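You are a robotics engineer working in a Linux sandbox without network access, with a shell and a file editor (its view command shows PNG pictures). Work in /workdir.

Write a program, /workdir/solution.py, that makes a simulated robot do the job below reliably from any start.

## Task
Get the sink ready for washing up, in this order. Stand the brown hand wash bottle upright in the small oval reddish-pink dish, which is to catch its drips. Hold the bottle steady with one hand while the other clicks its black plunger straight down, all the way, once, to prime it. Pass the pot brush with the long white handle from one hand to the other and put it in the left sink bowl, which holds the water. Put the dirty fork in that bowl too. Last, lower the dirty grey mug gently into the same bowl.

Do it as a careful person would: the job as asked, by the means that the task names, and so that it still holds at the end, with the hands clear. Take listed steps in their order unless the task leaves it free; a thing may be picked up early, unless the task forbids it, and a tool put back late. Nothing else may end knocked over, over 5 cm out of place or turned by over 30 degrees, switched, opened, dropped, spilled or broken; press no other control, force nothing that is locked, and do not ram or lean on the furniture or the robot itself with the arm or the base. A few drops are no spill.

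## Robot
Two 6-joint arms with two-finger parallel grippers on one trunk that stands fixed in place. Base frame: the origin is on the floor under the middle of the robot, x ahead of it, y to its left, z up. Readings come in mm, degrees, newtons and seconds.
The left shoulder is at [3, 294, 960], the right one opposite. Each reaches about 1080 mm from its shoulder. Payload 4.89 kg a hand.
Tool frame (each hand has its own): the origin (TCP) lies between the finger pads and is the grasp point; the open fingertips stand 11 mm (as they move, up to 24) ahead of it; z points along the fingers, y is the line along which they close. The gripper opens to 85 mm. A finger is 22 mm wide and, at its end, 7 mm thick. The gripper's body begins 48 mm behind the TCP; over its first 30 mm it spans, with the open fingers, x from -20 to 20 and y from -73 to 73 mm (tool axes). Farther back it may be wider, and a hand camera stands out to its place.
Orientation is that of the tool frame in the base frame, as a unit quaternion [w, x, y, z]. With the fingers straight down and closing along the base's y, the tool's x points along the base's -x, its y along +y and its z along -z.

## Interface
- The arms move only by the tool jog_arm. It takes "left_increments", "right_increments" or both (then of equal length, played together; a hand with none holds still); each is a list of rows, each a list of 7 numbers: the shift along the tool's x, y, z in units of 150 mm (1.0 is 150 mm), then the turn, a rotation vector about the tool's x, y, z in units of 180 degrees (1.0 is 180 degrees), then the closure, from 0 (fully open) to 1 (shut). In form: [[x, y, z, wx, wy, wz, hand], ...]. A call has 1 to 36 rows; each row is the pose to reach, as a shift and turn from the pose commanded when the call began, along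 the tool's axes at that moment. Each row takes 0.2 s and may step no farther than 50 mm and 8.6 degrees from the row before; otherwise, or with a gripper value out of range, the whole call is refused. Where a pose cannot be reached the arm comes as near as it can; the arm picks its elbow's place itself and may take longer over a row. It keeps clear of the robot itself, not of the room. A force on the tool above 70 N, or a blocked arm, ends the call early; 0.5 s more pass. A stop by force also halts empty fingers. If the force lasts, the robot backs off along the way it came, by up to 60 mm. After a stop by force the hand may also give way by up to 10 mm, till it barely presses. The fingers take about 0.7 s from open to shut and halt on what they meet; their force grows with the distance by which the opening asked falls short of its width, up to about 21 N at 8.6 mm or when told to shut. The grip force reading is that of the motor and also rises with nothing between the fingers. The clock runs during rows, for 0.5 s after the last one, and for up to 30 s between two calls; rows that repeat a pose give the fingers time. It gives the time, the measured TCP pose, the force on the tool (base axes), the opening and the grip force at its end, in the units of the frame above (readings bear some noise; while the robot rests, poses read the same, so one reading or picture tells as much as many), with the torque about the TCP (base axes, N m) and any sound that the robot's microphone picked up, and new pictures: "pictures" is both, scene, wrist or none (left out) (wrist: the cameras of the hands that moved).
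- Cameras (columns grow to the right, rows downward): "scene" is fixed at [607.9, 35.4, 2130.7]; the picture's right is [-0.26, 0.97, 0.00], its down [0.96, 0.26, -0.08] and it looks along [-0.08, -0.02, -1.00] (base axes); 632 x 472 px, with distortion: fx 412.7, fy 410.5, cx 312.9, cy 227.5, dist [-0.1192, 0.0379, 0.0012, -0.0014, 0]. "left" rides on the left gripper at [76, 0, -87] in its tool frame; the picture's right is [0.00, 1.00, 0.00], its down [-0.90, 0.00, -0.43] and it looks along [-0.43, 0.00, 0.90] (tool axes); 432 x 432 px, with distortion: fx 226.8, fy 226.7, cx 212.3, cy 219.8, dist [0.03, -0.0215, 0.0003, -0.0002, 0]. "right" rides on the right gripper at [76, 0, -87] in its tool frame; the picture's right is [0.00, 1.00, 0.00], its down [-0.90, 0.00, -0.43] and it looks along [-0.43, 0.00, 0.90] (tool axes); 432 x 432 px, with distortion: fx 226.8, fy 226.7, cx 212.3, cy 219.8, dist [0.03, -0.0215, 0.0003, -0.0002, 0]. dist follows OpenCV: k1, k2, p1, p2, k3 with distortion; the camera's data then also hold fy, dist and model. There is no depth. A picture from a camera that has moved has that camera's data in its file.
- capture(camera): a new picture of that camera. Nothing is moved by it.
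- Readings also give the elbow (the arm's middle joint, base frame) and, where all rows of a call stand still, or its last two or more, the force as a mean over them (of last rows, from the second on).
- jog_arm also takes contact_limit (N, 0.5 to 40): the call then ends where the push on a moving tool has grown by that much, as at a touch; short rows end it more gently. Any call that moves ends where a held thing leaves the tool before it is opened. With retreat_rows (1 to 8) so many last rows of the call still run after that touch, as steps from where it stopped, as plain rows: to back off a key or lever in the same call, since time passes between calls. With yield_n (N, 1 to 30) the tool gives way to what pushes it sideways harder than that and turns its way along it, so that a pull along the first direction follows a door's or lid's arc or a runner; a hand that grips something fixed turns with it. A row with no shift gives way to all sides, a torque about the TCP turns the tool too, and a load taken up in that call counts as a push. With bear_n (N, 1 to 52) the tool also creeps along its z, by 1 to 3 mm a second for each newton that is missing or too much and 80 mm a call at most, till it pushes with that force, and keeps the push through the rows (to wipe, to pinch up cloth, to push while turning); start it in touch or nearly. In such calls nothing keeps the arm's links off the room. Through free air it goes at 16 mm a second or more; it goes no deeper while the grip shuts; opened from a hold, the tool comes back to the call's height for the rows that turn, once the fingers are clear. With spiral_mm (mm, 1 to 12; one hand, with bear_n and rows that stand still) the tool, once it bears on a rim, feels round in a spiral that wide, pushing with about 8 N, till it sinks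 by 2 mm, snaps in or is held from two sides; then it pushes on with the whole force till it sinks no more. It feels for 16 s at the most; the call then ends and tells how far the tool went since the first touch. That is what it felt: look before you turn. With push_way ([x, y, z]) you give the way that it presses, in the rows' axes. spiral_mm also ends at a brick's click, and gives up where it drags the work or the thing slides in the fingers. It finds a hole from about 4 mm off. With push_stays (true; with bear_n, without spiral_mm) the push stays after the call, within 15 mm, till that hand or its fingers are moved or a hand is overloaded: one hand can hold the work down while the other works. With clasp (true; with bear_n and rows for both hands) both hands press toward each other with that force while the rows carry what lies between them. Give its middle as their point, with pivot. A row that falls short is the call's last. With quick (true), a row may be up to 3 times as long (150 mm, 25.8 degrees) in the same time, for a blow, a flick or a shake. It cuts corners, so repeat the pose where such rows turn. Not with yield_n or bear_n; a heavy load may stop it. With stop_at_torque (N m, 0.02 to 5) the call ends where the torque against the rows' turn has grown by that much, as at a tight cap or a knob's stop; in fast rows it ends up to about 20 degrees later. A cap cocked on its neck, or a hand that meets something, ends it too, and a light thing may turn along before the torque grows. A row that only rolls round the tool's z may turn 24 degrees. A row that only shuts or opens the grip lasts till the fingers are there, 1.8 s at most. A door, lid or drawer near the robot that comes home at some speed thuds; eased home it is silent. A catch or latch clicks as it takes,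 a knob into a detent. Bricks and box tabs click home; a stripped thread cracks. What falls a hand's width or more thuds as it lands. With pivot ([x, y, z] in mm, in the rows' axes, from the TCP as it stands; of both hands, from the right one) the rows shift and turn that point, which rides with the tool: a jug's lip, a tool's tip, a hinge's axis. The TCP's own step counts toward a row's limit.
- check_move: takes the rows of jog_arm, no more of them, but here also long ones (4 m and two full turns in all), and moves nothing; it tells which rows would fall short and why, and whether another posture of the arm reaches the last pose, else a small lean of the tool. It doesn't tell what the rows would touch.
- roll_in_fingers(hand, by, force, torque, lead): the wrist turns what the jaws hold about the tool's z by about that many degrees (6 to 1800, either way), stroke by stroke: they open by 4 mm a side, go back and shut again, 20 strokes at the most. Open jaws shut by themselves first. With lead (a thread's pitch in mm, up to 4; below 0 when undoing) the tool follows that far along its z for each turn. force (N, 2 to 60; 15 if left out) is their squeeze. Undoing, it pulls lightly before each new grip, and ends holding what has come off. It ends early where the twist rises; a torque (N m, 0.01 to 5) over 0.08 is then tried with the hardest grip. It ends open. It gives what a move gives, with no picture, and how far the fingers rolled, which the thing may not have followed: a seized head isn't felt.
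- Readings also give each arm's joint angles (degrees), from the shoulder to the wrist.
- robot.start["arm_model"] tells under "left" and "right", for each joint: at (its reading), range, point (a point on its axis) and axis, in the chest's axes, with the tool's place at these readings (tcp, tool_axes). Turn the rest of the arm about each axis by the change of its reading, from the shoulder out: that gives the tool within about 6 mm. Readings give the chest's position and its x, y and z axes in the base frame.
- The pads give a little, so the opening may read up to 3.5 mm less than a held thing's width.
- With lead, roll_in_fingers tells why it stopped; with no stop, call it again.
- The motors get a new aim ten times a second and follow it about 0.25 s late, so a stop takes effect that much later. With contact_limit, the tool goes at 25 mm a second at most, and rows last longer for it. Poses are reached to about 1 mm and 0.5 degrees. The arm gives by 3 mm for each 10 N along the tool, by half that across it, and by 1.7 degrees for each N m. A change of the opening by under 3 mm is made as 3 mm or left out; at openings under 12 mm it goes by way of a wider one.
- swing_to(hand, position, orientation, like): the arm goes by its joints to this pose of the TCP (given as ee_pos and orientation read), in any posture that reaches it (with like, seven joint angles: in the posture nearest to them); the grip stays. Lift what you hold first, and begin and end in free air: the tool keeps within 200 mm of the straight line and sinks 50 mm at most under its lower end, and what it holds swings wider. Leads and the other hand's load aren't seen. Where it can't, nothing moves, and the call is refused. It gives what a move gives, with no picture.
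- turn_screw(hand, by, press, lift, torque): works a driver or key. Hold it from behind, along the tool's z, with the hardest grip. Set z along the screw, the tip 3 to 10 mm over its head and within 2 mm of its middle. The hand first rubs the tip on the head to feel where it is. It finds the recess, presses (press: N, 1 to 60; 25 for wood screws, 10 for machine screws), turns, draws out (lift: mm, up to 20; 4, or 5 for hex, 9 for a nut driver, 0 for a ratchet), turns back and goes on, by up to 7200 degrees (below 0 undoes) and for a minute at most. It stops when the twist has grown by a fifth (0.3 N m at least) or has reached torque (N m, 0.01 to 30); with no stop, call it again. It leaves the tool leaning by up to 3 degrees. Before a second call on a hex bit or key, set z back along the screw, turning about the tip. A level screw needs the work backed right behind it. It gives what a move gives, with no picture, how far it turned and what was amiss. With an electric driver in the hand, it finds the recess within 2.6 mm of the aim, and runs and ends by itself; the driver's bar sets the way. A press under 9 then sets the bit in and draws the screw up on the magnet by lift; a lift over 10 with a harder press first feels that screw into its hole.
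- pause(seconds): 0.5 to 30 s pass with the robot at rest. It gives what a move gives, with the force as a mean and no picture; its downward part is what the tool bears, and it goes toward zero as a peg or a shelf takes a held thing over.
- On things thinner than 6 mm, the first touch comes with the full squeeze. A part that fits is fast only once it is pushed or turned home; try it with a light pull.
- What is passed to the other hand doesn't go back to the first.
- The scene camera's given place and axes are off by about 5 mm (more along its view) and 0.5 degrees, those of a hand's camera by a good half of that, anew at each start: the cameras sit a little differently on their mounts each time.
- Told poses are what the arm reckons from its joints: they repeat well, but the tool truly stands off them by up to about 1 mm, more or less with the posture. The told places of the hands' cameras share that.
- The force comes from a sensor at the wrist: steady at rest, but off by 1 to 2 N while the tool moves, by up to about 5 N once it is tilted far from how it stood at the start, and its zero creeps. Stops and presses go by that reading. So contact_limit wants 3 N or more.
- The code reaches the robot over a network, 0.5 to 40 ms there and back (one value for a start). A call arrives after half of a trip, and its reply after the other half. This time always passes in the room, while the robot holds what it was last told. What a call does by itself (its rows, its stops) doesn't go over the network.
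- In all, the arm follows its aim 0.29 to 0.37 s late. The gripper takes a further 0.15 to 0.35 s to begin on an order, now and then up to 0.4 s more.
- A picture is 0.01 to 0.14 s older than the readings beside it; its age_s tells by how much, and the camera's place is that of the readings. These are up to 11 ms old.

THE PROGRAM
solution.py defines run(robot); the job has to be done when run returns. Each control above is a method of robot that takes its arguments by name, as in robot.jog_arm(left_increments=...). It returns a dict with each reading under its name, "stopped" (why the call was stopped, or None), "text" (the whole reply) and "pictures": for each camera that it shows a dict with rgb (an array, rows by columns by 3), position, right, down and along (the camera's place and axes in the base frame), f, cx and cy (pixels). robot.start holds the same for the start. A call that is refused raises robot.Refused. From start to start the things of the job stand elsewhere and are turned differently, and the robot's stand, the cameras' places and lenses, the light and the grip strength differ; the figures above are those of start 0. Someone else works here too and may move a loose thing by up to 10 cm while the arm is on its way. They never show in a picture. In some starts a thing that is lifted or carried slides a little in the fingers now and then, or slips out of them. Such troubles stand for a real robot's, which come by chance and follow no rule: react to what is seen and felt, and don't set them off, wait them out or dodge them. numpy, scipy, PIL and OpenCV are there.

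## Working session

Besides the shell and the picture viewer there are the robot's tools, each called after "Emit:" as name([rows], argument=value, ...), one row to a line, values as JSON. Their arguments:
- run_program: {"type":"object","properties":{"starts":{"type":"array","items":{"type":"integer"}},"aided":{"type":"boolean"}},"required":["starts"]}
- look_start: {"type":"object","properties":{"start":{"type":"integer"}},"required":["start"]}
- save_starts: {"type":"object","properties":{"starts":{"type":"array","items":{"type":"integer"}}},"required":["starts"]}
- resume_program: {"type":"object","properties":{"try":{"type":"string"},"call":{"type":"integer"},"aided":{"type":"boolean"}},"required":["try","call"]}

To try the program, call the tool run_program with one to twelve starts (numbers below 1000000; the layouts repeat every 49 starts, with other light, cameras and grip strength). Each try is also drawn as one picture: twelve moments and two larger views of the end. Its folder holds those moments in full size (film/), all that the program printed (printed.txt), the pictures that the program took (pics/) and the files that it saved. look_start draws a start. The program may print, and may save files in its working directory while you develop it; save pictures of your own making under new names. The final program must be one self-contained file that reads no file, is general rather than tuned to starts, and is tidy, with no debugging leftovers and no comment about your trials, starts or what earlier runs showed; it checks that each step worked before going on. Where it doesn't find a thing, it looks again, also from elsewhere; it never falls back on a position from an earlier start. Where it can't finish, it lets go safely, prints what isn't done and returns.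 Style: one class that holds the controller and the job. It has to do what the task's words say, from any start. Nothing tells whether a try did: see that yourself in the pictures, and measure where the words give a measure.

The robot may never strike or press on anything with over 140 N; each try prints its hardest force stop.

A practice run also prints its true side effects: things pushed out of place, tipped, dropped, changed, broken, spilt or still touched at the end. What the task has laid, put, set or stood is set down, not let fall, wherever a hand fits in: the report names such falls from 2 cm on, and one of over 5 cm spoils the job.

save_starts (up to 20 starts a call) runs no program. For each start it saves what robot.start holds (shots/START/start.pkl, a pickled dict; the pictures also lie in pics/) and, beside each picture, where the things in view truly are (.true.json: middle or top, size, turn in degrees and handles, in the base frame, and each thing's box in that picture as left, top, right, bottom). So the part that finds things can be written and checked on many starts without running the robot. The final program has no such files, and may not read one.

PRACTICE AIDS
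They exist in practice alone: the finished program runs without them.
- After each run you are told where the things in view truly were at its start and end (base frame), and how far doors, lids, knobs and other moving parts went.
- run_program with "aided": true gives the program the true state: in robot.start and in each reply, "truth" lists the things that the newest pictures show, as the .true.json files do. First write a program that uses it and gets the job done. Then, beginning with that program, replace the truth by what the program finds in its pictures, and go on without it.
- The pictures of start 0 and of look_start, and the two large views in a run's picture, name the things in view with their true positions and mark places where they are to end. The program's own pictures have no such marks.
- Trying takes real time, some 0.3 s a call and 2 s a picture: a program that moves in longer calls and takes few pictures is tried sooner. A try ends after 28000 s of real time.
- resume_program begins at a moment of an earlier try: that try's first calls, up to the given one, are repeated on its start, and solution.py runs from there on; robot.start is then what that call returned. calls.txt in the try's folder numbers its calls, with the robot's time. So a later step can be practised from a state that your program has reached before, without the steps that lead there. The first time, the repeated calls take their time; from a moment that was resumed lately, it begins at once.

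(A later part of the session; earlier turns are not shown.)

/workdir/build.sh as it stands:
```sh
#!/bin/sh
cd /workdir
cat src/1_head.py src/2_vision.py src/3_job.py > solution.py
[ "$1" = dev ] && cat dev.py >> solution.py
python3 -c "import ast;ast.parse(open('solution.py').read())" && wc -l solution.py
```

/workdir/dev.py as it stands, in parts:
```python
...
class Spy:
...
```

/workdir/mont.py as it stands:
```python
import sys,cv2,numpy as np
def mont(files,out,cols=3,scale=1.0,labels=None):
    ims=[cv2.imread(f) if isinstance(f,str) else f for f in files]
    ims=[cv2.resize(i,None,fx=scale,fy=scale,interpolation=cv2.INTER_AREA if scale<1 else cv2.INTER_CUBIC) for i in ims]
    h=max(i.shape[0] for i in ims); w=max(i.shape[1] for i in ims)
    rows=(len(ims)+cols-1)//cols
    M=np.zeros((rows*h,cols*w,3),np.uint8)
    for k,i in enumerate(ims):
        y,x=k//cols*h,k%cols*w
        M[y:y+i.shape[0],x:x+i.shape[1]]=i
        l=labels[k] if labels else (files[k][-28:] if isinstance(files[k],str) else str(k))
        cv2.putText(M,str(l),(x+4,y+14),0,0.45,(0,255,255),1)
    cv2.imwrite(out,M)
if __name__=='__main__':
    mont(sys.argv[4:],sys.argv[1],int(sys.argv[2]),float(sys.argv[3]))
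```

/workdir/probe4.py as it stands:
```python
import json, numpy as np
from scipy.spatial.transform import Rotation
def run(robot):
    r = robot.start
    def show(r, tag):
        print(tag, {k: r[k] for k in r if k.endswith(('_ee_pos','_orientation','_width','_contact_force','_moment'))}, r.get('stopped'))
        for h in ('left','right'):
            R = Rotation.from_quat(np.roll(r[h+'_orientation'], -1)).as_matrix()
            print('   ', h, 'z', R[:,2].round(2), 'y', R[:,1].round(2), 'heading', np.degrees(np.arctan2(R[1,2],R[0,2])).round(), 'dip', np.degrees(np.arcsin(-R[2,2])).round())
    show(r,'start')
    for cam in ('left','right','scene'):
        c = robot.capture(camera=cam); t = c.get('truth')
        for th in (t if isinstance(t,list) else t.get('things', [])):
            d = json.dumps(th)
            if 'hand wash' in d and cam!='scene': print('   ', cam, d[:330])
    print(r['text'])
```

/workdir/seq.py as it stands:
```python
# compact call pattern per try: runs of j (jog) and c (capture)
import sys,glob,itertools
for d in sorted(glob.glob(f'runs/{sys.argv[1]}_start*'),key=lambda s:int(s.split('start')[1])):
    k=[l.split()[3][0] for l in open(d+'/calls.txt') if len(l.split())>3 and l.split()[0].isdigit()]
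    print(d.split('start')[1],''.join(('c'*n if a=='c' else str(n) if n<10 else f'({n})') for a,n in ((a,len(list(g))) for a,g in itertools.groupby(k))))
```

Emit:
run_program(starts=[174,175,176,177,178,179,180,181,182,183,184,185])

```text
start 174: the program ran to its end; ended at 120 s after 66 calls; force stops 0; side effects: none; picture: runs/057_start174/film.png
truly, at the start (base frame, mm): hand wash bottle middle [954.0, 29.0, 1007.0], turned 48.0 degrees; trinket dish middle [444.0, 205.0, 919.0], turned 20.0 degrees; black hand wash pump middle [956.0, 27.0, 1122.0], slid to -0.0 (shut 0.0, open 12.0); pot brush middle [689.0, -622.0, 770.0], turned 12.0 degrees; left sink bowl top [688.0, -145.0, 751.0], turned -90.0 degrees; dirty fork middle [392.0, -491.0, 921.0], turned -68.0 degrees; dirty mug middle [413.0, 391.0, 957.0], turned 84.0 degrees
truly, at the end (base frame, mm): hand wash bottle middle [445.0, 207.0, 1007.0], turned 32.0 degrees; trinket dish middle [444.0, 205.0, 919.0], turned 20.0 degrees; black hand wash pump middle [447.0, 205.0, 1122.0], slid to -0.0 (shut 0.0, open 12.0); pot brush middle [689.0, -622.0, 770.0], turned 12.0 degrees; left sink bowl top [688.0, -145.0, 751.0], turned -90.0 degrees; dirty fork middle [392.0, -491.0, 921.0], turned -68.0 degrees; dirty mug middle [413.0, 391.0, 957.0], turned 84.0 degrees; cutlery holder middle [764.0, 155.0, 995.0], turned -90.0 degrees; dish rack middle [755.0, 276.0, 1012.0], turned -90.0 degrees; dish rack drip tray middle [755.0, 276.0, 918.0], turned -90.0 degrees
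truly, parts that move: black hand wash pump slides from 0 (shut) to 12 (open) mm: -0 at the start, -0 to -0 on the way, -0 at the end; utensil drawer slides from 0 (shut) to 400 (open) mm: 0 at the start, 0 to 0 on the way, 0 at the end; grey hand soap pump slides from 0 (shut) to 12 (open) mm: -0 at the start, -0 to -0 on the way, -0 at the end; pull-down spray head slides from 0 (shut) to 60 (open) mm: -0 at the start, -0 to -0 on the way, -0 at the end; tap spout turns from 0 (shut) to -75 (open) degrees: 0 at the start, 0 to 0 on the way, 0 at the end
Stopped: the left arm found no way back to its side.
Not done: stand the bottle in the dish; prime the pump; pass the brush into the left bowl; put the fork into the left bowl; lower the mug into the left bowl; see that the bottle still stands in the dish

start 175: the program ran to its end; ended at 391 s after 147 calls; force stops 0; side effects: none; picture: runs/057_start175/film.png
truly, at the start (base frame, mm): hand wash bottle middle [917.0, 118.0, 1007.0], turned 167.0 degrees; trinket dish middle [389.0, 498.0, 919.0], turned 156.0 degrees; black hand wash pump middle [918.0, 120.0, 1122.0], slid to -0.0 (shut 0.0, open 12.0); pot brush middle [639.0, -522.0, 770.0], turned 12.0 degrees; left sink bowl top [638.0, -45.0, 751.0], turned -90.0 degrees; dirty fork middle [339.0, -464.0, 921.0], turned -101.0 degrees; dirty mug middle [361.0, 689.0, 957.0], turned 145.0 degrees
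truly, at the end (base frame, mm): hand wash bottle middle [386.0, 499.0, 1007.0], turned -143.0 degrees; trinket dish middle [389.0, 498.0, 919.0], turned 156.0 degrees; black hand wash pump middle [385.0, 501.0, 1122.0], slid to -0.0 (shut 0.0, open 12.0); pot brush middle [654.0, 26.0, 804.0], turned 34.0 degrees; left sink bowl top [638.0, -45.0, 751.0], turned -90.0 degrees; dirty mug middle [584.0, -138.0, 798.0], turned -30.0 degrees; vinegar jug cap middle [526.0, -869.0, 1219.0], turned -89.0 degrees; big plastic cup middle [376.0, -878.0, 1052.0], turned -45.0 degrees; big plastic cup middle [376.0, -878.0, 1032.0], turned -113.0 degrees; big plastic cup middle [376.0, -878.0, 1012.0], turned -90.0 degrees; cleaning vinegar jug middle [522.0, -891.0, 1067.0], turned -89.0 degrees
truly, parts that move: black hand wash pump slides from 0 (shut) to 12 (open) mm: -0 at the start, -0 to 12 on the way, -0 at the end; grey hand soap pump slides from 0 (shut) to 12 (open) mm: -0 at the start, -0 to -0 on the way, -0 at the end; pull-down spray head slides from 0 (shut) to 60 (open) mm: -0 at the start, -0 to -0 on the way, -0 at the end; tap spout turns from 0 (shut) to -75 (open) degrees: 0 at the start, 0 to 0 on the way, 0 at the end; utensil drawer slides from 0 (shut) to 400 (open) mm: 0 at the start, 0 to 0 on the way, 0 at the end; soap dispenser pump slides from 0 (shut) to 14 (open) mm: -0 at the start, -0 to -0 on the way, -0 at the end; tap lever turns from 0 (shut) to 40 (open) degrees: 0 at the start, 0 to 0 on the way, 0 at the end; tap heat collar turns from 0 (shut) to 60 (open) degrees: 0 at the start, 0 to 0 on the way, 0 at the end
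Done: stand the bottle in the dish
Done: prime the pump
Done: pass the brush into the left bowl
Done: put the fork into the left bowl
Done: lower the mug into the left bowl
Done: see that the bottle still stands in the dish

start 176: the program ran to its end; ended at 384 s after 142 calls; force stops 0; side effects: none; picture: runs/057_start176/film.png
truly, at the start (base frame, mm): hand wash bottle middle [922.0, 87.0, 1007.0], turned -75.0 degrees; trinket dish middle [394.0, 174.0, 919.0], turned 81.0 degrees; black hand wash pump middle [920.0, 86.0, 1122.0], slid to -0.0 (shut 0.0, open 12.0); pot brush middle [689.0, -572.0, 770.0], turned 12.0 degrees; left sink bowl top [688.0, -95.0, 751.0], turned -90.0 degrees; dirty fork middle [401.0, -220.0, 921.0], turned 93.0 degrees; dirty mug middle [426.0, 369.0, 957.0], turned -125.0 degrees
truly, at the end (base frame, mm): hand wash bottle middle [391.0, 175.0, 1007.0], turned -101.0 degrees; trinket dish middle [394.0, 174.0, 919.0], turned 81.0 degrees; black hand wash pump middle [389.0, 175.0, 1122.0], slid to -0.0 (shut 0.0, open 12.0); pot brush middle [681.0, 15.0, 804.0], turned -9.0 degrees; left sink bowl top [688.0, -95.0, 751.0], turned -90.0 degrees; dirty mug middle [610.0, -173.0, 798.0], turned 135.0 degrees; big plastic cup middle [426.0, -928.0, 1052.0], turned -45.0 degrees; big plastic cup middle [426.0, -928.0, 1032.0], turned -113.0 degrees; big plastic cup middle [426.0, -928.0, 1012.0], turned -90.0 degrees; cleaning vinegar jug middle [572.0, -941.0, 1067.0], turned -89.0 degrees
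truly, parts that move: black hand wash pump slides from 0 (shut) to 12 (open) mm: -0 at the start, -0 to 12 on the way, -0 at the end; utensil drawer slides from 0 (shut) to 400 (open) mm: 0 at the start, 0 to 0 on the way, 0 at the end; grey hand soap pump slides from 0 (shut) to 12 (open) mm: -0 at the start, -0 to -0 on the way, -0 at the end; pull-down spray head slides from 0 (shut) to 60 (open) mm: -0 at the start, -0 to -0 on the way, -0 at the end; tap spout turns from 0 (shut) to -75 (open) degrees: 0 at the start, 0 to 0 on the way, 0 at the end; soap dispenser pump slides from 0 (shut) to 14 (open) mm: -0 at the start, -0 to -0 on the way, -0 at the end; tap lever turns from 0 (shut) to 40 (open) degrees: 0 at the start, 0 to 0 on the way, 0 at the end; tap heat collar turns from 0 (shut) to 60 (open) degrees: 0 at the start, 0 to 0 on the way, 0 at the end
Done: stand the bottle in the dish
Done: prime the pump
Done: pass the brush into the left bowl
Done: put the fork into the left bowl
Done: lower the mug into the left bowl
Done: see that the bottle still stands in the dish

start 177: the program ran to its end; ended at 393 s after 150 calls; force stops 0; side effects: none; picture: runs/057_start177/film.png
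truly, at the start (base frame, mm): hand wash bottle middle [876.0, 108.0, 1007.0], turned 8.0 degrees; trinket dish middle [382.0, 305.0, 919.0], turned -130.0 degrees; black hand wash pump middle [876.0, 106.0, 1122.0], slid to -0.0 (shut 0.0, open 12.0); pot brush middle [639.0, -572.0, 770.0], turned 12.0 degrees; left sink bowl top [638.0, -95.0, 751.0], turned -90.0 degrees; dirty fork middle [332.0, -454.0, 921.0], turned 104.0 degrees; dirty mug middle [453.0, 595.0, 957.0], turned -160.0 degrees; cutlery holder middle [714.0, 205.0, 995.0], turned -90.0 degrees
truly, at the end (base frame, mm): hand wash bottle middle [384.0, 306.0, 1007.0], turned 57.0 degrees; trinket dish middle [382.0, 305.0, 919.0], turned -130.0 degrees; black hand wash pump middle [386.0, 304.0, 1122.0], slid to -0.0 (shut 0.0, open 12.0); pot brush middle [653.0, -21.0, 804.0], turned 34.0 degrees; left sink bowl top [638.0, -95.0, 751.0], turned -90.0 degrees; dirty mug middle [563.0, -170.0, 798.0], turned 125.0 degrees; vinegar jug cap middle [526.0, -919.0, 1219.0], turned -89.0 degrees; big plastic cup middle [376.0, -928.0, 1052.0], turned -45.0 degrees; big plastic cup middle [376.0, -928.0, 1032.0], turned -113.0 degrees; big plastic cup middle [376.0, -928.0, 1012.0], turned -90.0 degrees; cleaning vinegar jug middle [522.0, -941.0, 1067.0], turned -89.0 degrees; pull-down spray head middle [680.0, -453.0, 1108.0], slid to -0.0 (shut 0.0, open 60.0)
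truly, parts that move: black hand wash pump slides from 0 (shut) to 12 (open) mm: -0 at the start, -0 to 12 on the way, -0 at the end; pull-down spray head slides from 0 (shut) to 60 (open) mm: -0 at the start, -0 to -0 on the way, -0 at the end; utensil drawer slides from 0 (shut) to 400 (open) mm: 0 at the start, 0 to 0 on the way, 0 at the end; grey hand soap pump slides from 0 (shut) to 12 (open) mm: -0 at the start, -0 to -0 on the way, -0 at the end; tap spout turns from 0 (shut) to -75 (open) degrees: 0 at the start, 0 to 0 on the way, 0 at the end; soap dispenser pump slides from 0 (shut) to 14 (open) mm: -0 at the start, -0 to -0 on the way, -0 at the end
Done: stand the bottle in the dish
Done: prime the pump
Done: pass the brush into the left bowl
Done: put the fork into the left bowl
Done: lower the mug into the left bowl
Done: see that the bottle still stands in the dish

start 178: the program ran to its end; ended at 390 s after 147 calls; force stops 0; side effects: none; picture: runs/057_start178/film.png
truly, at the start (base frame, mm): hand wash bottle middle [900.0, 18.0, 1007.0], turned -66.0 degrees; trinket dish middle [347.0, 220.0, 919.0], turned -86.0 degrees; black hand wash pump middle [898.0, 17.0, 1122.0], slid to -0.0 (shut 0.0, open 12.0); pot brush middle [639.0, -622.0, 770.0], turned 12.0 degrees; left sink bowl top [638.0, -145.0, 751.0], turned -90.0 degrees; dirty fork middle [324.0, -383.0, 921.0], turned -84.0 degrees; dirty mug middle [372.0, 581.0, 957.0], turned -172.0 degrees
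truly, at the end (base frame, mm): hand wash bottle middle [346.0, 227.0, 1007.0], turned -57.0 degrees; trinket dish middle [347.0, 220.0, 919.0], turned -86.0 degrees; black hand wash pump middle [344.0, 226.0, 1122.0], slid to -0.0 (shut 0.0, open 12.0); pot brush middle [633.0, -72.0, 804.0], turned 34.0 degrees; left sink bowl top [638.0, -145.0, 751.0], turned -90.0 degrees; dirty mug middle [586.0, -219.0, 798.0], turned -31.0 degrees; pull-down spray head middle [680.0, -503.0, 1108.0], slid to -0.0 (shut 0.0, open 60.0); big plastic cup middle [376.0, -978.0, 1052.0], turned -45.0 degrees; big plastic cup middle [376.0, -978.0, 1032.0], turned -113.0 degrees; big plastic cup middle [376.0, -978.0, 1012.0], turned -90.0 degrees
truly, parts that move: black hand wash pump slides from 0 (shut) to 12 (open) mm: -0 at the start, -0 to 12 on the way, -0 at the end; pull-down spray head slides from 0 (shut) to 60 (open) mm: -0 at the start, -0 to -0 on the way, -0 at the end; utensil drawer slides from 0 (shut) to 400 (open) mm: 0 at the start, 0 to 0 on the way, 0 at the end; grey hand soap pump slides from 0 (shut) to 12 (open) mm: -0 at the start, -0 to -0 on the way, -0 at the end; tap spout turns from 0 (shut) to -75 (open) degrees: 0 at the start, 0 to 0 on the way, 0 at the end; soap dispenser pump slides from 0 (shut) to 14 (open) mm: -0 at the start, -0 to -0 on the way, -0 at the end; tap heat collar turns from 0 (shut) to 60 (open) degrees: 0 at the start, 0 to 0 on the way, 0 at the end; tap lever turns from 0 (shut) to 40 (open) degrees: 0 at the start, 0 to 0 on the way, 0 at the end
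Done: stand the bottle in the dish
Done: prime the pump
Done: pass the brush into the left bowl
Done: put the fork into the left bowl
Done: lower the mug into the left bowl
Done: see that the bottle still stands in the dish

start 179: the program ran to its end; ended at 408 s after 152 calls; force stops 0; side effects: none; picture: runs/057_start179/film.png
truly, at the start (base frame, mm): hand wash bottle middle [865.0, 42.0, 1007.0], turned -9.0 degrees; trinket dish middle [355.0, 181.0, 919.0], turned 63.0 degrees; black hand wash pump middle [865.0, 39.0, 1122.0], slid to -0.0 (shut 0.0, open 12.0); pot brush middle [589.0, -622.0, 770.0], turned 12.0 degrees; left sink bowl top [588.0, -145.0, 751.0], turned -90.0 degrees; dirty fork middle [297.0, -326.0, 921.0], turned -77.0 degrees; dirty mug middle [308.0, 429.0, 957.0], turned -122.0 degrees
truly, at the end (base frame, mm): hand wash bottle middle [352.0, 182.0, 1007.0], turned 46.0 degrees; trinket dish middle [355.0, 181.0, 919.0], turned 63.0 degrees; black hand wash pump middle [354.0, 180.0, 1122.0], slid to -0.0 (shut 0.0, open 12.0); pot brush middle [604.0, -95.0, 804.0], turned 48.0 degrees; left sink bowl top [588.0, -145.0, 751.0], turned -90.0 degrees; dirty mug middle [536.0, -231.0, 798.0], turned 2.0 degrees; pull-down spray head middle [630.0, -503.0, 1108.0], slid to -0.0 (shut 0.0, open 60.0); tap spout middle [746.0, -398.0, 1314.0], turned to 0.0 degrees (shut 0.0, open -75.0)
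truly, parts that move: black hand wash pump slides from 0 (shut) to 12 (open) mm: -0 at the start, -0 to 12 on the way, -0 at the end; pull-down spray head slides from 0 (shut) to 60 (open) mm: -0 at the start, -0 to -0 on the way, -0 at the end; tap spout turns from 0 (shut) to -75 (open) degrees: 0 at the start, 0 to 0 on the way, 0 at the end; utensil drawer slides from 0 (shut) to 400 (open) mm: 0 at the start, 0 to 0 on the way, 0 at the end; grey hand soap pump slides from 0 (shut) to 12 (open) mm: -0 at the start, -0 to -0 on the way, -0 at the end; soap dispenser pump slides from 0 (shut) to 14 (open) mm: -0 at the start, -0 to -0 on the way, -0 at the end; tap heat collar turns from 0 (shut) to 60 (open) degrees: 0 at the start, 0 to 0 on the way, 0 at the end; tap lever turns from 0 (shut) to 40 (open) degrees: 0 at the start, 0 to 0 on the way, 0 at the end
Done: stand the bottle in the dish
Done: prime the pump
Done: pass the brush into the left bowl
Done: put the fork into the left bowl
Done: lower the mug into the left bowl
Done: see that the bottle still stands in the dish

start 180: the program ran to its end; ended at 402 s after 150 calls; force stops 0; side effects: none; picture: runs/057_start180/film.png
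truly, at the start (base frame, mm): hand wash bottle middle [871.0, 42.0, 1007.0], turned -33.0 degrees; trinket dish middle [392.0, 204.0, 919.0], turned 63.0 degrees; black hand wash pump middle [870.0, 40.0, 1122.0], slid to -0.0 (shut 0.0, open 12.0); pot brush middle [639.0, -622.0, 770.0], turned 12.0 degrees; left sink bowl top [638.0, -145.0, 751.0], turned -90.0 degrees; dirty fork middle [356.0, -429.0, 921.0], turned -109.0 degrees; dirty mug middle [381.0, 486.0, 957.0], turned 141.0 degrees
truly, at the end (base frame, mm): hand wash bottle middle [387.0, 206.0, 1007.0], turned 23.0 degrees; trinket dish middle [390.0, 204.0, 919.0], turned 63.0 degrees; black hand wash pump middle [388.0, 204.0, 1122.0], slid to -0.0 (shut 0.0, open 12.0); pot brush middle [651.0, -104.0, 804.0], turned 48.0 degrees; left sink bowl top [638.0, -145.0, 751.0], turned -90.0 degrees; dirty mug middle [583.0, -242.0, 798.0], turned -30.0 degrees; vinegar jug cap middle [526.0, -969.0, 1219.0], turned -89.0 degrees; pull-down spray head middle [680.0, -503.0, 1108.0], slid to -0.0 (shut 0.0, open 60.0); big plastic cup middle [376.0, -978.0, 1052.0], turned -45.0 degrees; big plastic cup middle [376.0, -978.0, 1032.0], turned -113.0 degrees; big plastic cup middle [376.0, -978.0, 1012.0], turned -90.0 degrees
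truly, parts that move: black hand wash pump slides from 0 (shut) to 12 (open) mm: -0 at the start, -0 to 12 on the way, -0 at the end; pull-down spray head slides from 0 (shut) to 60 (open) mm: -0 at the start, -0 to -0 on the way, -0 at the end; utensil drawer slides from 0 (shut) to 400 (open) mm: 0 at the start, 0 to 0 on the way, 0 at the end; grey hand soap pump slides from 0 (shut) to 12 (open) mm: -0 at the start, -0 to -0 on the way, -0 at the end; tap spout turns from 0 (shut) to -75 (open) degrees: 0 at the start, 0 to 0 on the way, 0 at the end; tap lever turns from 0 (shut) to 40 (open) degrees: 0 at the start, 0 to 0 on the way, 0 at the end; soap dispenser pump slides from 0 (shut) to 14 (open) mm: -0 at the start, -0 to -0 on the way, -0 at the end; tap heat collar turns from 0 (shut) to 60 (open) degrees: 0 at the start, 0 to 0 on the way, 0 at the end
Done: stand the bottle in the dish
Done: prime the pump
Done: pass the brush into the left bowl
Done: put the fork into the left bowl
Done: lower the mug into the left bowl
Done: see that the bottle still stands in the dish

start 181: the program ran to its end; ended at 385 s after 145 calls; force stops 0; side effects: none; picture: runs/057_start181/film.png
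truly, at the start (base frame, mm): hand wash bottle middle [891.0, 137.0, 1007.0], turned 13.0 degrees; trinket dish middle [392.0, 266.0, 919.0], turned -33.0 degrees; black hand wash pump middle [892.0, 134.0, 1122.0], slid to -0.0 (shut 0.0, open 12.0); pot brush middle [639.0, -522.0, 770.0], turned 12.0 degrees; left sink bowl top [638.0, -45.0, 751.0], turned -90.0 degrees; dirty fork middle [362.0, -230.0, 921.0], turned -102.0 degrees; dirty mug middle [460.0, 695.0, 957.0], turned 99.0 degrees
truly, at the end (base frame, mm): hand wash bottle middle [387.0, 274.0, 1007.0], turned 10.0 degrees; trinket dish middle [392.0, 267.0, 919.0], turned -33.0 degrees; black hand wash pump middle [387.0, 272.0, 1122.0], slid to -0.0 (shut 0.0, open 12.0); pot brush middle [635.0, 6.0, 804.0], turned 34.0 degrees; left sink bowl top [638.0, -45.0, 751.0], turned -90.0 degrees; dirty mug middle [591.0, -128.0, 798.0], turned 14.0 degrees; vinegar jug cap middle [526.0, -869.0, 1219.0], turned -89.0 degrees; big plastic cup middle [376.0, -878.0, 1052.0], turned -45.0 degrees; big plastic cup middle [376.0, -878.0, 1032.0], turned -113.0 degrees; big plastic cup middle [376.0, -878.0, 1012.0], turned -90.0 degrees; cleaning vinegar jug middle [522.0, -891.0, 1067.0], turned -89.0 degrees
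truly, parts that move: black hand wash pump slides from 0 (shut) to 12 (open) mm: -0 at the start, -0 to 12 on the way, -0 at the end; utensil drawer slides from 0 (shut) to 400 (open) mm: 0 at the start, 0 to 0 on the way, 0 at the end; grey hand soap pump slides from 0 (shut) to 12 (open) mm: -0 at the start, -0 to -0 on the way, -0 at the end; pull-down spray head slides from 0 (shut) to 60 (open) mm: -0 at the start, -0 to -0 on the way, -0 at the end; tap spout turns from 0 (shut) to -75 (open) degrees: 0 at the start, 0 to 0 on the way, 0 at the end; tap lever turns from 0 (shut) to 40 (open) degrees: 0 at the start, 0 to 0 on the way, 0 at the end; soap dispenser pump slides from 0 (shut) to 14 (open) mm: -0 at the start, -0 to -0 on the way, -0 at the end; tap heat collar turns from 0 (shut) to 60 (open) degrees: 0 at the start, 0 to 0 on the way, 0 at the end
Done: stand the bottle in the dish
Done: prime the pump
Done: pass the brush into the left bowl
Done: put the fork into the left bowl
Done: lower the mug into the left bowl
Done: see that the bottle still stands in the dish

start 182: the program ran to its end; ended at 405 s after 145 calls; force stops 0; side effects: none; picture: runs/057_start182/film.png
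truly, at the start (base frame, mm): hand wash bottle middle [908.0, 139.0, 1007.0], turned -168.0 degrees; trinket dish middle [349.0, 215.0, 919.0], turned -78.0 degrees; black hand wash pump middle [908.0, 141.0, 1122.0], slid to -0.0 (shut 0.0, open 12.0); pot brush middle [639.0, -522.0, 770.0], turned 12.0 degrees; left sink bowl top [638.0, -45.0, 751.0], turned -90.0 degrees; dirty fork middle [350.0, -300.0, 921.0], turned -90.0 degrees; dirty mug middle [415.0, 473.0, 957.0], turned -97.0 degrees; cutlery holder middle [714.0, 255.0, 995.0], turned -90.0 degrees
truly, at the end (base frame, mm): hand wash bottle middle [352.0, 218.0, 1007.0], turned -47.0 degrees; trinket dish middle [349.0, 215.0, 919.0], turned -78.0 degrees; black hand wash pump middle [351.0, 217.0, 1122.0], slid to -0.0 (shut 0.0, open 12.0); pot brush middle [656.0, 9.0, 804.0], turned 33.0 degrees; left sink bowl top [638.0, -45.0, 751.0], turned -90.0 degrees; dirty mug middle [578.0, -132.0, 798.0], turned -165.0 degrees; vinegar jug cap middle [526.0, -869.0, 1219.0], turned -89.0 degrees; big plastic cup middle [376.0, -878.0, 1052.0], turned -45.0 degrees; big plastic cup middle [376.0, -878.0, 1032.0], turned -113.0 degrees; big plastic cup middle [376.0, -878.0, 1012.0], turned -90.0 degrees; cleaning vinegar jug middle [522.0, -891.0, 1067.0], turned -89.0 degrees
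truly, parts that move: black hand wash pump slides from 0 (shut) to 12 (open) mm: -0 at the start, -0 to 12 on the way, -0 at the end; utensil drawer slides from 0 (shut) to 400 (open) mm: 0 at the start, 0 to 0 on the way, 0 at the end; grey hand soap pump slides from 0 (shut) to 12 (open) mm: -0 at the start, -0 to -0 on the way, -0 at the end; pull-down spray head slides from 0 (shut) to 60 (open) mm: -0 at the start, -0 to -0 on the way, -0 at the end; tap spout turns from 0 (shut) to -75 (open) degrees: 0 at the start, 0 to 0 on the way, 0 at the end; soap dispenser pump slides from 0 (shut) to 14 (open) mm: -0 at the start, -0 to -0 on the way, -0 at the end; tap lever turns from 0 (shut) to 40 (open) degrees: 0 at the start, 0 to 0 on the way, 0 at the end; tap heat collar turns from 0 (shut) to 60 (open) degrees: 0 at the start, 0 to 0 on the way, 0 at the end
Done: stand the bottle in the dish
Done: prime the pump
Done: pass the brush into the left bowl
Done: put the fork into the left bowl
Done: lower the mug into the left bowl
Done: see that the bottle still stands in the dish

start 183: the program crashed; ended at 378 s after 133 calls; force stops 0; side effects: none; picture: runs/057_start183/film.png
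truly, at the start (base frame, mm): hand wash bottle middle [918.0, -120.0, 1007.0], turned -54.0 degrees; trinket dish middle [395.0, 5.0, 919.0], turned 134.0 degrees; black hand wash pump middle [916.0, -122.0, 1122.0], slid to -0.0 (shut 0.0, open 12.0); pot brush middle [639.0, -772.0, 770.0], turned 12.0 degrees; left sink bowl top [638.0, -295.0, 751.0], turned -90.0 degrees; dirty fork middle [366.0, -446.0, 921.0], turned 93.0 degrees; dirty mug middle [551.0, 396.0, 957.0], turned 2.0 degrees
truly, at the end (base frame, mm): hand wash bottle middle [393.0, 9.0, 1007.0], turned 26.0 degrees; trinket dish middle [395.0, 5.0, 919.0], turned 134.0 degrees; black hand wash pump middle [394.0, 7.0, 1122.0], slid to -0.0 (shut 0.0, open 12.0); pot brush middle [638.0, -243.0, 802.0], turned -27.0 degrees; left sink bowl top [638.0, -295.0, 751.0], turned -90.0 degrees; dirty mug middle [610.0, 393.0, 957.0], turned 4.0 degrees; pull-down spray head middle [680.0, -653.0, 1108.0], slid to -0.0 (shut 0.0, open 60.0); dish rack middle [705.0, 126.0, 1012.0], turned -90.0 degrees; dish rack drip tray middle [705.0, 126.0, 918.0], turned -90.0 degrees; baking pan middle [822.0, 95.0, 1120.0], turned -90.0 degrees
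truly, parts that move: black hand wash pump slides from 0 (shut) to 12 (open) mm: -0 at the start, -0 to 12 on the way, -0 at the end; pull-down spray head slides from 0 (shut) to 60 (open) mm: -0 at the start, -0 to -0 on the way, -0 at the end; utensil drawer slides from 0 (shut) to 400 (open) mm: 0 at the start, 0 to 0 on the way, 0 at the end; grey hand soap pump slides from 0 (shut) to 12 (open) mm: -0 at the start, -0 to -0 on the way, -0 at the end; tap spout turns from 0 (shut) to -75 (open) degrees: 0 at the start, 0 to 0 on the way, 0 at the end; soap dispenser pump slides from 0 (shut) to 14 (open) mm: -0 at the start, -0 to -0 on the way, -0 at the end; tap lever turns from 0 (shut) to 40 (open) degrees: 0 at the start, 0 to 0 on the way, 0 at the end; tap heat collar turns from 0 (shut) to 60 (open) degrees: 0 at the start, 0 to 0 on the way, 0 at the end
Done: stand the bottle in the dish
Done: prime the pump
Done: pass the brush into the left bowl
Done: put the fork into the left bowl
No hand can get at the mug where it seems to be.
Traceback (most recent call last):
  File "solution.py", line 1529, in run
    SinkJob(robot).run()
    ~~~~~~~~~~~~~~~~~~^^
  File "solution.py", line 1513, in run
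    if steps[0][1]():
       ~~~~~~~~~~~^^
  File "solution.py", line 1508, in <lambda>
    ("lower the mug into the left bowl", lambda: self.put_in_bowl("mug")),
                                                 ~~~~~~~~~~~~~~~~^^^^^^^
  File "solution.py", line 1481, in put_in_bowl
    return self.lift(name, hand, hold) and self.put_down(hand) and self.settled(name, hand)
           ~~~~~~~~~^^^^^^^^^^^^^^^^^^
  File "solution.py", line 1239, in lift
    return self.holds(hand)
           ~~~~~~~~~~^^^^^^
  File "solution.py", line 997, in holds
    if self.load[hand] and self.width(hand) < 1:
       ~~~~~~~~~^^^^^^
KeyError: None

start 184: the program ran to its end; ended at 402 s after 145 calls; force stops 0; side effects: none; picture: runs/057_start184/film.png
truly, at the start (base frame, mm): hand wash bottle middle [932.0, 136.0, 1007.0], turned -68.0 degrees; trinket dish middle [420.0, 345.0, 919.0], turned -154.0 degrees; black hand wash pump middle [930.0, 135.0, 1122.0], slid to -0.0 (shut 0.0, open 12.0); pot brush middle [689.0, -522.0, 770.0], turned 12.0 degrees; left sink bowl top [688.0, -45.0, 751.0], turned -90.0 degrees; dirty fork middle [423.0, -116.0, 921.0], turned -85.0 degrees; dirty mug middle [432.0, 512.0, 957.0], turned 27.0 degrees
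truly, at the end (base frame, mm): hand wash bottle middle [425.0, 344.0, 1007.0], turned 6.0 degrees; trinket dish middle [420.0, 345.0, 919.0], turned -154.0 degrees; black hand wash pump middle [425.0, 341.0, 1122.0], slid to -0.0 (shut 0.0, open 12.0); pot brush middle [686.0, 9.0, 804.0], turned 34.0 degrees; left sink bowl top [688.0, -45.0, 751.0], turned -90.0 degrees; dirty mug middle [640.0, -123.0, 798.0], turned 18.0 degrees; big plastic cup middle [426.0, -878.0, 1052.0], turned -45.0 degrees; big plastic cup middle [426.0, -878.0, 1032.0], turned -113.0 degrees; big plastic cup middle [426.0, -878.0, 1012.0], turned -90.0 degrees; cleaning vinegar jug middle [572.0, -891.0, 1067.0], turned -89.0 degrees
truly, parts that move: black hand wash pump slides from 0 (shut) to 12 (open) mm: -0 at the start, -0 to 12 on the way, -0 at the end; utensil drawer slides from 0 (shut) to 400 (open) mm: 0 at the start, 0 to 0 on the way, 0 at the end; grey hand soap pump slides from 0 (shut) to 12 (open) mm: -0 at the start, -0 to -0 on the way, -0 at the end; pull-down spray head slides from 0 (shut) to 60 (open) mm: -0 at the start, -0 to -0 on the way, -0 at the end; tap spout turns from 0 (shut) to -75 (open) degrees: 0 at the start, 0 to 0 on the way, 0 at the end; tap heat collar turns from 0 (shut) to 60 (open) degrees: 0 at the start, 0 to 0 on the way, 0 at the end; tap lever turns from 0 (shut) to 40 (open) degrees: 0 at the start, 0 to 0 on the way, 0 at the end; soap dispenser pump slides from 0 (shut) to 14 (open) mm: -0 at the start, -0 to -0 on the way, -0 at the end
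Done: stand the bottle in the dish
Done: prime the pump
Done: pass the brush into the left bowl
Done: put the fork into the left bowl
Done: lower the mug into the left bowl
Done: see that the bottle still stands in the dish

start 185: the program ran to its end; ended at 410 s after 151 calls; force stops 0; side effects: none; picture: runs/057_start185/film.png
truly, at the start (base frame, mm): hand wash bottle middle [958.0, 26.0, 1007.0], turned 163.0 degrees; trinket dish middle [402.0, 177.0, 919.0], turned -73.0 degrees; black hand wash pump middle [959.0, 28.0, 1122.0], slid to -0.0 (shut 0.0, open 12.0); pot brush middle [689.0, -622.0, 770.0], turned 12.0 degrees; left sink bowl top [688.0, -145.0, 751.0], turned -90.0 degrees; dirty fork middle [400.0, -400.0, 921.0], turned -90.0 degrees; dirty mug middle [398.0, 538.0, 957.0], turned 90.0 degrees
truly, at the end (base frame, mm): hand wash bottle middle [402.0, 178.0, 1007.0], turned 148.0 degrees; trinket dish middle [402.0, 177.0, 919.0], turned -73.0 degrees; black hand wash pump middle [403.0, 180.0, 1122.0], slid to -0.0 (shut 0.0, open 12.0); pot brush middle [684.0, -96.0, 804.0], turned 33.0 degrees; left sink bowl top [688.0, -145.0, 751.0], turned -90.0 degrees; dirty mug middle [613.0, -243.0, 799.0], turned -133.0 degrees; big plastic cup middle [426.0, -978.0, 1052.0], turned -45.0 degrees; big plastic cup middle [426.0, -978.0, 1032.0], turned -113.0 degrees; big plastic cup middle [426.0, -978.0, 1012.0], turned -90.0 degrees
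truly, parts that move: black hand wash pump slides from 0 (shut) to 12 (open) mm: -0 at the start, -0 to 12 on the way, -0 at the end; utensil drawer slides from 0 (shut) to 400 (open) mm: 0 at the start, 0 to 0 on the way, 0 at the end; grey hand soap pump slides from 0 (shut) to 12 (open) mm: -0 at the start, -0 to -0 on the way, -0 at the end; pull-down spray head slides from 0 (shut) to 60 (open) mm: -0 at the start, -0 to -0 on the way, -0 at the end; tap spout turns from 0 (shut) to -75 (open) degrees: 0 at the start, 0 to 0 on the way, 0 at the end; soap dispenser pump slides from 0 (shut) to 14 (open) mm: -0 at the start, -0 to -0 on the way, -0 at the end; tap lever turns from 0 (shut) to 40 (open) degrees: 0 at the start, 0 to 0 on the way, 0 at the end; tap heat collar turns from 0 (shut) to 60 (open) degrees: 0 at the start, 0 to 0 on the way, 0 at the end
Done: stand the bottle in the dish
Done: prime the pump
Done: pass the brush into the left bowl
Done: put the fork into the left bowl
Done: lower the mug into the left bowl
Done: see that the bottle still stands in the dish
```

```bash
cd /workdir; python3 seq.py 057 | grep -E '^(174|183)'; python3 - <<'E'
import glob,cv2
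from mont import mont
F=sorted(glob.glob('runs/057_start174/pics/*.png'))[-12:]+sorted(glob.glob('runs/057_start183/pics/*.png'))[-6:]
mont([cv2.imread(f) for f in F],'v/m.png',6,0.62,[f[-22:] for f in F])
E
tail -22 runs/057_start174/calls.txt | tr '\n' ';'
```

```text
174 ccc2c1c1c2c2c1c3c1c1c5ccc1ccc(28)
183 ccc2c1c2c1c2c2c2c1c1c5ccc1ccc2ccc4cccc2c1c1c(12)c2c1c1c7cc(11)c3c2c1c1c8cc2c3c1c3c
45 94.9 s jog_arm;46 95.8 s jog_arm;47 96.7 s jog_arm;48 97.5 s jog_arm;49 98.4 s jog_arm;50 99.3 s jog_arm;51 100.2 s jog_arm;52 101.1 s jog_arm;53 102.0 s jog_arm;54 102.8 s jog_arm;55 103.7 s jog_arm;56 104.6 s jog_arm;57 105.5 s jog_arm;58 106.4 s jog_arm;59 107.3 s jog_arm;60 108.2 s jog_arm;61 109.0 s jog_arm;62 109.9 s jog_arm;63 110.8 s jog_arm;64 115.7 s jog_arm;65 117.3 s jog_arm;66 119.8 s jog_arm;
```

View /workdir/v/m.png

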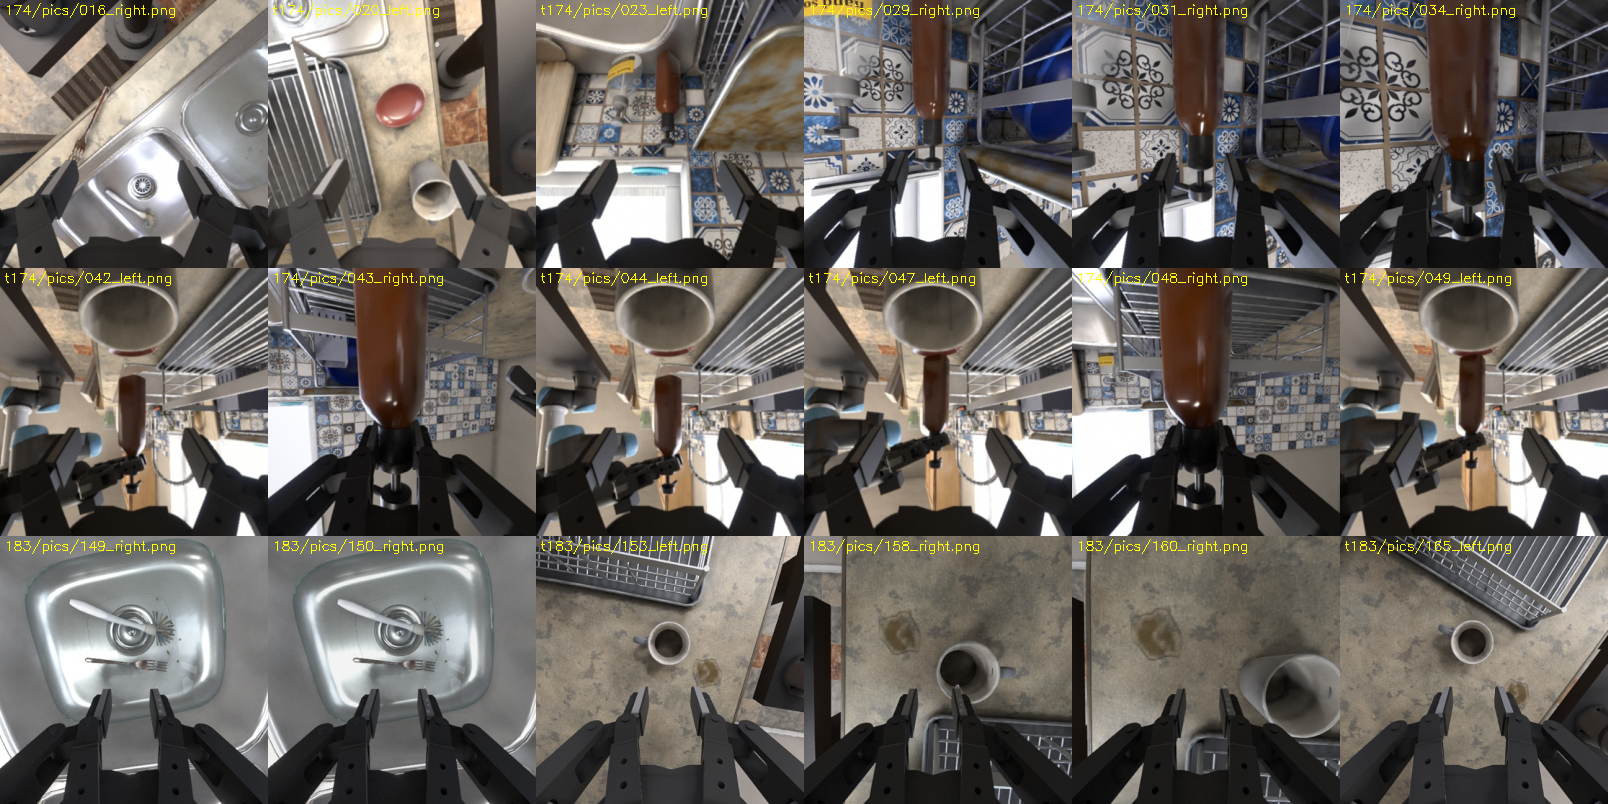

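View /workdir/runs/057_start174/film/11_120s.png

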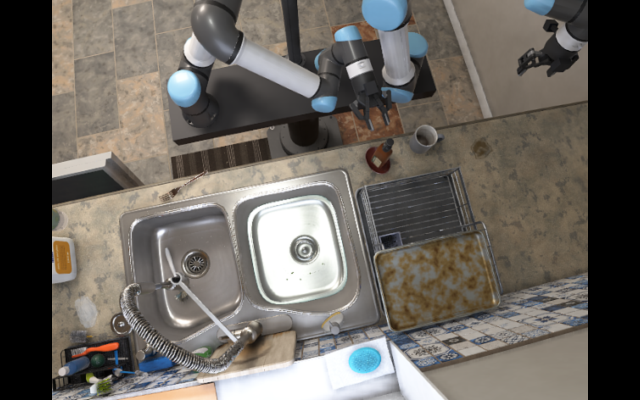

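```bash
cd /workdir && ./build.sh dev && cat >> solution.py <<'E'

class DJ(DevJob):
    def prime_pump(self): raise SystemExit
def run(robot):
    try: DJ(Spy(robot)).run()
    except SystemExit: pass
E
```

```text
1652 solution.py
```

Emit:
run_program(starts=[174], aided=true)

```text
start 174: the program ran to its end; ended at 108 s after 49 calls; force stops 0; side effects: none; picture: runs/058_start174/film.png
truly, at the start (base frame, mm): hand wash bottle middle [954.0, 29.0, 1007.0], turned 48.0 degrees; trinket dish middle [444.0, 205.0, 919.0], turned 20.0 degrees; black hand wash pump middle [956.0, 27.0, 1122.0], slid to -0.0 (shut 0.0, open 12.0); pot brush middle [689.0, -622.0, 770.0], turned 12.0 degrees; left sink bowl top [688.0, -145.0, 751.0], turned -90.0 degrees; dirty fork middle [392.0, -491.0, 921.0], turned -68.0 degrees; dirty mug middle [413.0, 391.0, 957.0], turned 84.0 degrees
truly, at the end (base frame, mm): hand wash bottle middle [441.0, 207.0, 1007.0], turned 40.0 degrees; trinket dish middle [444.0, 205.0, 919.0], turned 20.0 degrees; black hand wash pump middle [443.0, 205.0, 1122.0], slid to -0.0 (shut 0.0, open 12.0); pot brush middle [689.0, -622.0, 770.0], turned 12.0 degrees; left sink bowl top [688.0, -145.0, 751.0], turned -90.0 degrees; dirty fork middle [392.0, -491.0, 921.0], turned -68.0 degrees; dirty mug middle [413.0, 391.0, 957.0], turned 84.0 degrees; dish rack middle [755.0, 276.0, 1012.0], turned -90.0 degrees; dish rack drip tray middle [755.0, 276.0, 918.0], turned -90.0 degrees; big plastic cup middle [426.0, -978.0, 1052.0], turned -45.0 degrees; big plastic cup middle [426.0, -978.0, 1032.0], turned -113.0 degrees; cutlery holder middle [764.0, 155.0, 995.0], turned -90.0 degrees; big plastic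 cup middle [426.0, -978.0, 1012.0], turned -90.0 degrees
truly, parts that move: black hand wash pump slides from 0 (shut) to 12 (open) mm: -0 at the start, -0 to -0 on the way, -0 at the end; utensil drawer slides from 0 (shut) to 400 (open) mm: 0 at the start, 0 to 0 on the way, 0 at the end; grey hand soap pump slides from 0 (shut) to 12 (open) mm: -0 at the start, -0 to -0 on the way, -0 at the end; pull-down spray head slides from 0 (shut) to 60 (open) mm: -0 at the start, -0 to -0 on the way, -0 at the end; tap spout turns from 0 (shut) to -75 (open) degrees: 0 at the start, 0 to 0 on the way, 0 at the end
SUM #34 spot dish left NO match -0.9 0.2s K[-247.2  354.1   18.4] err [-1.8  5.9  0. ] -2 tilt 0
SUM #38 spot dish left NO match 1.3 0.2s K[-213.6  312.7 -169.1] err [ 15.4 -44.5   0. ] 171 tilt 0
SUM #43 spot dish left NO match -0.9 0.2s K[-201.5  316.5   72.6] err [ 28.1 -45.2   0. ] 52 tilt 0
```

```bash
cd /workdir && cut -c1-210 runs/058_start174/log.txt | sed -n 30,60p; paste <(sed -n 28,48p runs/057_start174/calls.txt) <(sed -n 28,48p runs/058_start174/calls.txt); cp probe4.py solution.py
```

```text
#30 t75.7 R play<travel<put_down<move n27  p[ 441.   205.7 1160.1] F[0.  0.1 2.2] M[-0.28, 0.51, -0.07] w26.4 g35.2  
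#31 t79.8 L play<travel<<genexpr><look_at n17  p[ 411.8  369.4 1101.4] F[2.8 0.7 1.8] M[0.09, 0.3, -0.31] w85.2 g0.0  
#33 HELD bottle change 3 mm 3 deg tilt 1 off-side 12 centre err [-0.3 -0.8 -2.6] true tilt 0
SUM #34 spot dish left NO match -0.9 0.2s K[-247.2  354.1   18.4] err [-1.8  5.9  0. ] -2 tilt 0
#35 t83.0 R play<follow<line<guide_bottle n9  p[ 440.1  204.1 1120.4] F[-0.7  0.1  2.6] M[-0.34, 0.53, -0.08] w26.4 g35.5  
#37 HELD bottle change 0 mm 1 deg tilt 0 off-side 14 centre err [ 0.5 -0.5 -2. ] true tilt 0
SUM #38 spot dish left NO match 1.3 0.2s K[-213.6  312.7 -169.1] err [ 15.4 -44.5   0. ] 171 tilt 0
#39 t85.5 R play<follow<line<guide_bottle n5  p[ 440.8  204.3 1105.7] F[-0.2  0.2  1.6] M[-0.3, 0.41, -0.07] w26.4 g35.7  
#40 t88.2 R play<follow<line<feel n12 {'contact_limit': 4.0} p[ 440.5  204.4 1084.1] F[0.  0.6 4.8] M[-0.31, 0.48, -0.08] w26.4 g36.2 stopped in row 11 (right hand): the force on the tool changed by as much as 
   lowered True [ 0.2  0.2 -1.3]
#42 HELD bottle change 2 mm 2 deg tilt 1 off-side 15 centre err [-0.1  0.  -2.1] true tilt 1
SUM #43 spot dish left NO match -0.9 0.2s K[-201.5  316.5   72.6] err [ 28.1 -45.2   0. ] 52 tilt 0
   sits True [1.1 2.6 2.9] tilt 1.1
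#44 t90.6 R play<set_fingers<release<put_down n2  p[ 440.4  204.4 1084.2] F[-0.3  0.3  4.7] M[-0.34, 0.49, -0.11] w44.4 g0.0  
#45 t93.0 R play<follow<line<back_off n9  p[ 366.7  172.9 1113.3] F[0.  0.5 4.2] M[-0.31, 0.48, -0.12] w44.4 g0.1  
#46 t101.0 R play<travel<<genexpr><park n35  p[ 327.7 -639.4 1281.2] F[0.9 0.2 0.1] M[-0.02, 0.14, 0.0] w44.4 g0.1  
#47 t107.5 L play<travel<<genexpr><look_at n29  p[ 409.4  397.2 1109. ] F[3.1 0.3 1.9] M[0.16, 0.25, -0.38] w85.2 g0.1  
#48 spot bottle left ok match 14.4 0.4s K[-248.   351.3   30.2] moved 3.6 6 err [-1.1  1.1  0. ] -10 tilt 0
#49 spot dish left ok match 11.0 0.2s K[-244.7  345.5   22.4] moved 3.8 3 err [-2.5 -3.   0. ] 2 tilt 0
Done: stand the bottle in the dish
28 66.5 s jog_arm	28 66.7 s jog_arm
29 68.4 s jog_arm	29 68.6 s jog_arm
30 76.4 s jog_arm	30 75.7 s jog_arm
31 80.5 s jog_arm	31 79.8 s jog_arm
32 80.6 s capture	32 79.8 s capture
33 80.7 s capture	33 80.0 s capture
34 81.1 s capture	34 80.3 s capture
35 84.0 s jog_arm	35 83.0 s jog_arm
36 84.0 s capture	36 83.1 s capture
37 84.2 s capture	37 83.2 s capture
38 84.6 s capture	38 83.6 s capture
39 86.7 s jog_arm	39 85.5 s jog_arm
40 90.5 s jog_arm	40 88.2 s jog_arm
41 91.3 s jog_arm	41 88.2 s capture
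42 92.2 s jog_arm	42 88.3 s capture
43 93.1 s jog_arm	43 88.7 s capture
44 94.0 s jog_arm	44 90.6 s jog_arm
45 94.9 s jog_arm	45 93.0 s jog_arm
46 95.8 s jog_arm	46 101.0 s jog_arm
47 96.7 s jog_arm	47 107.5 s jog_arm
48 97.5 s jog_arm	48 107.5 s capture
```

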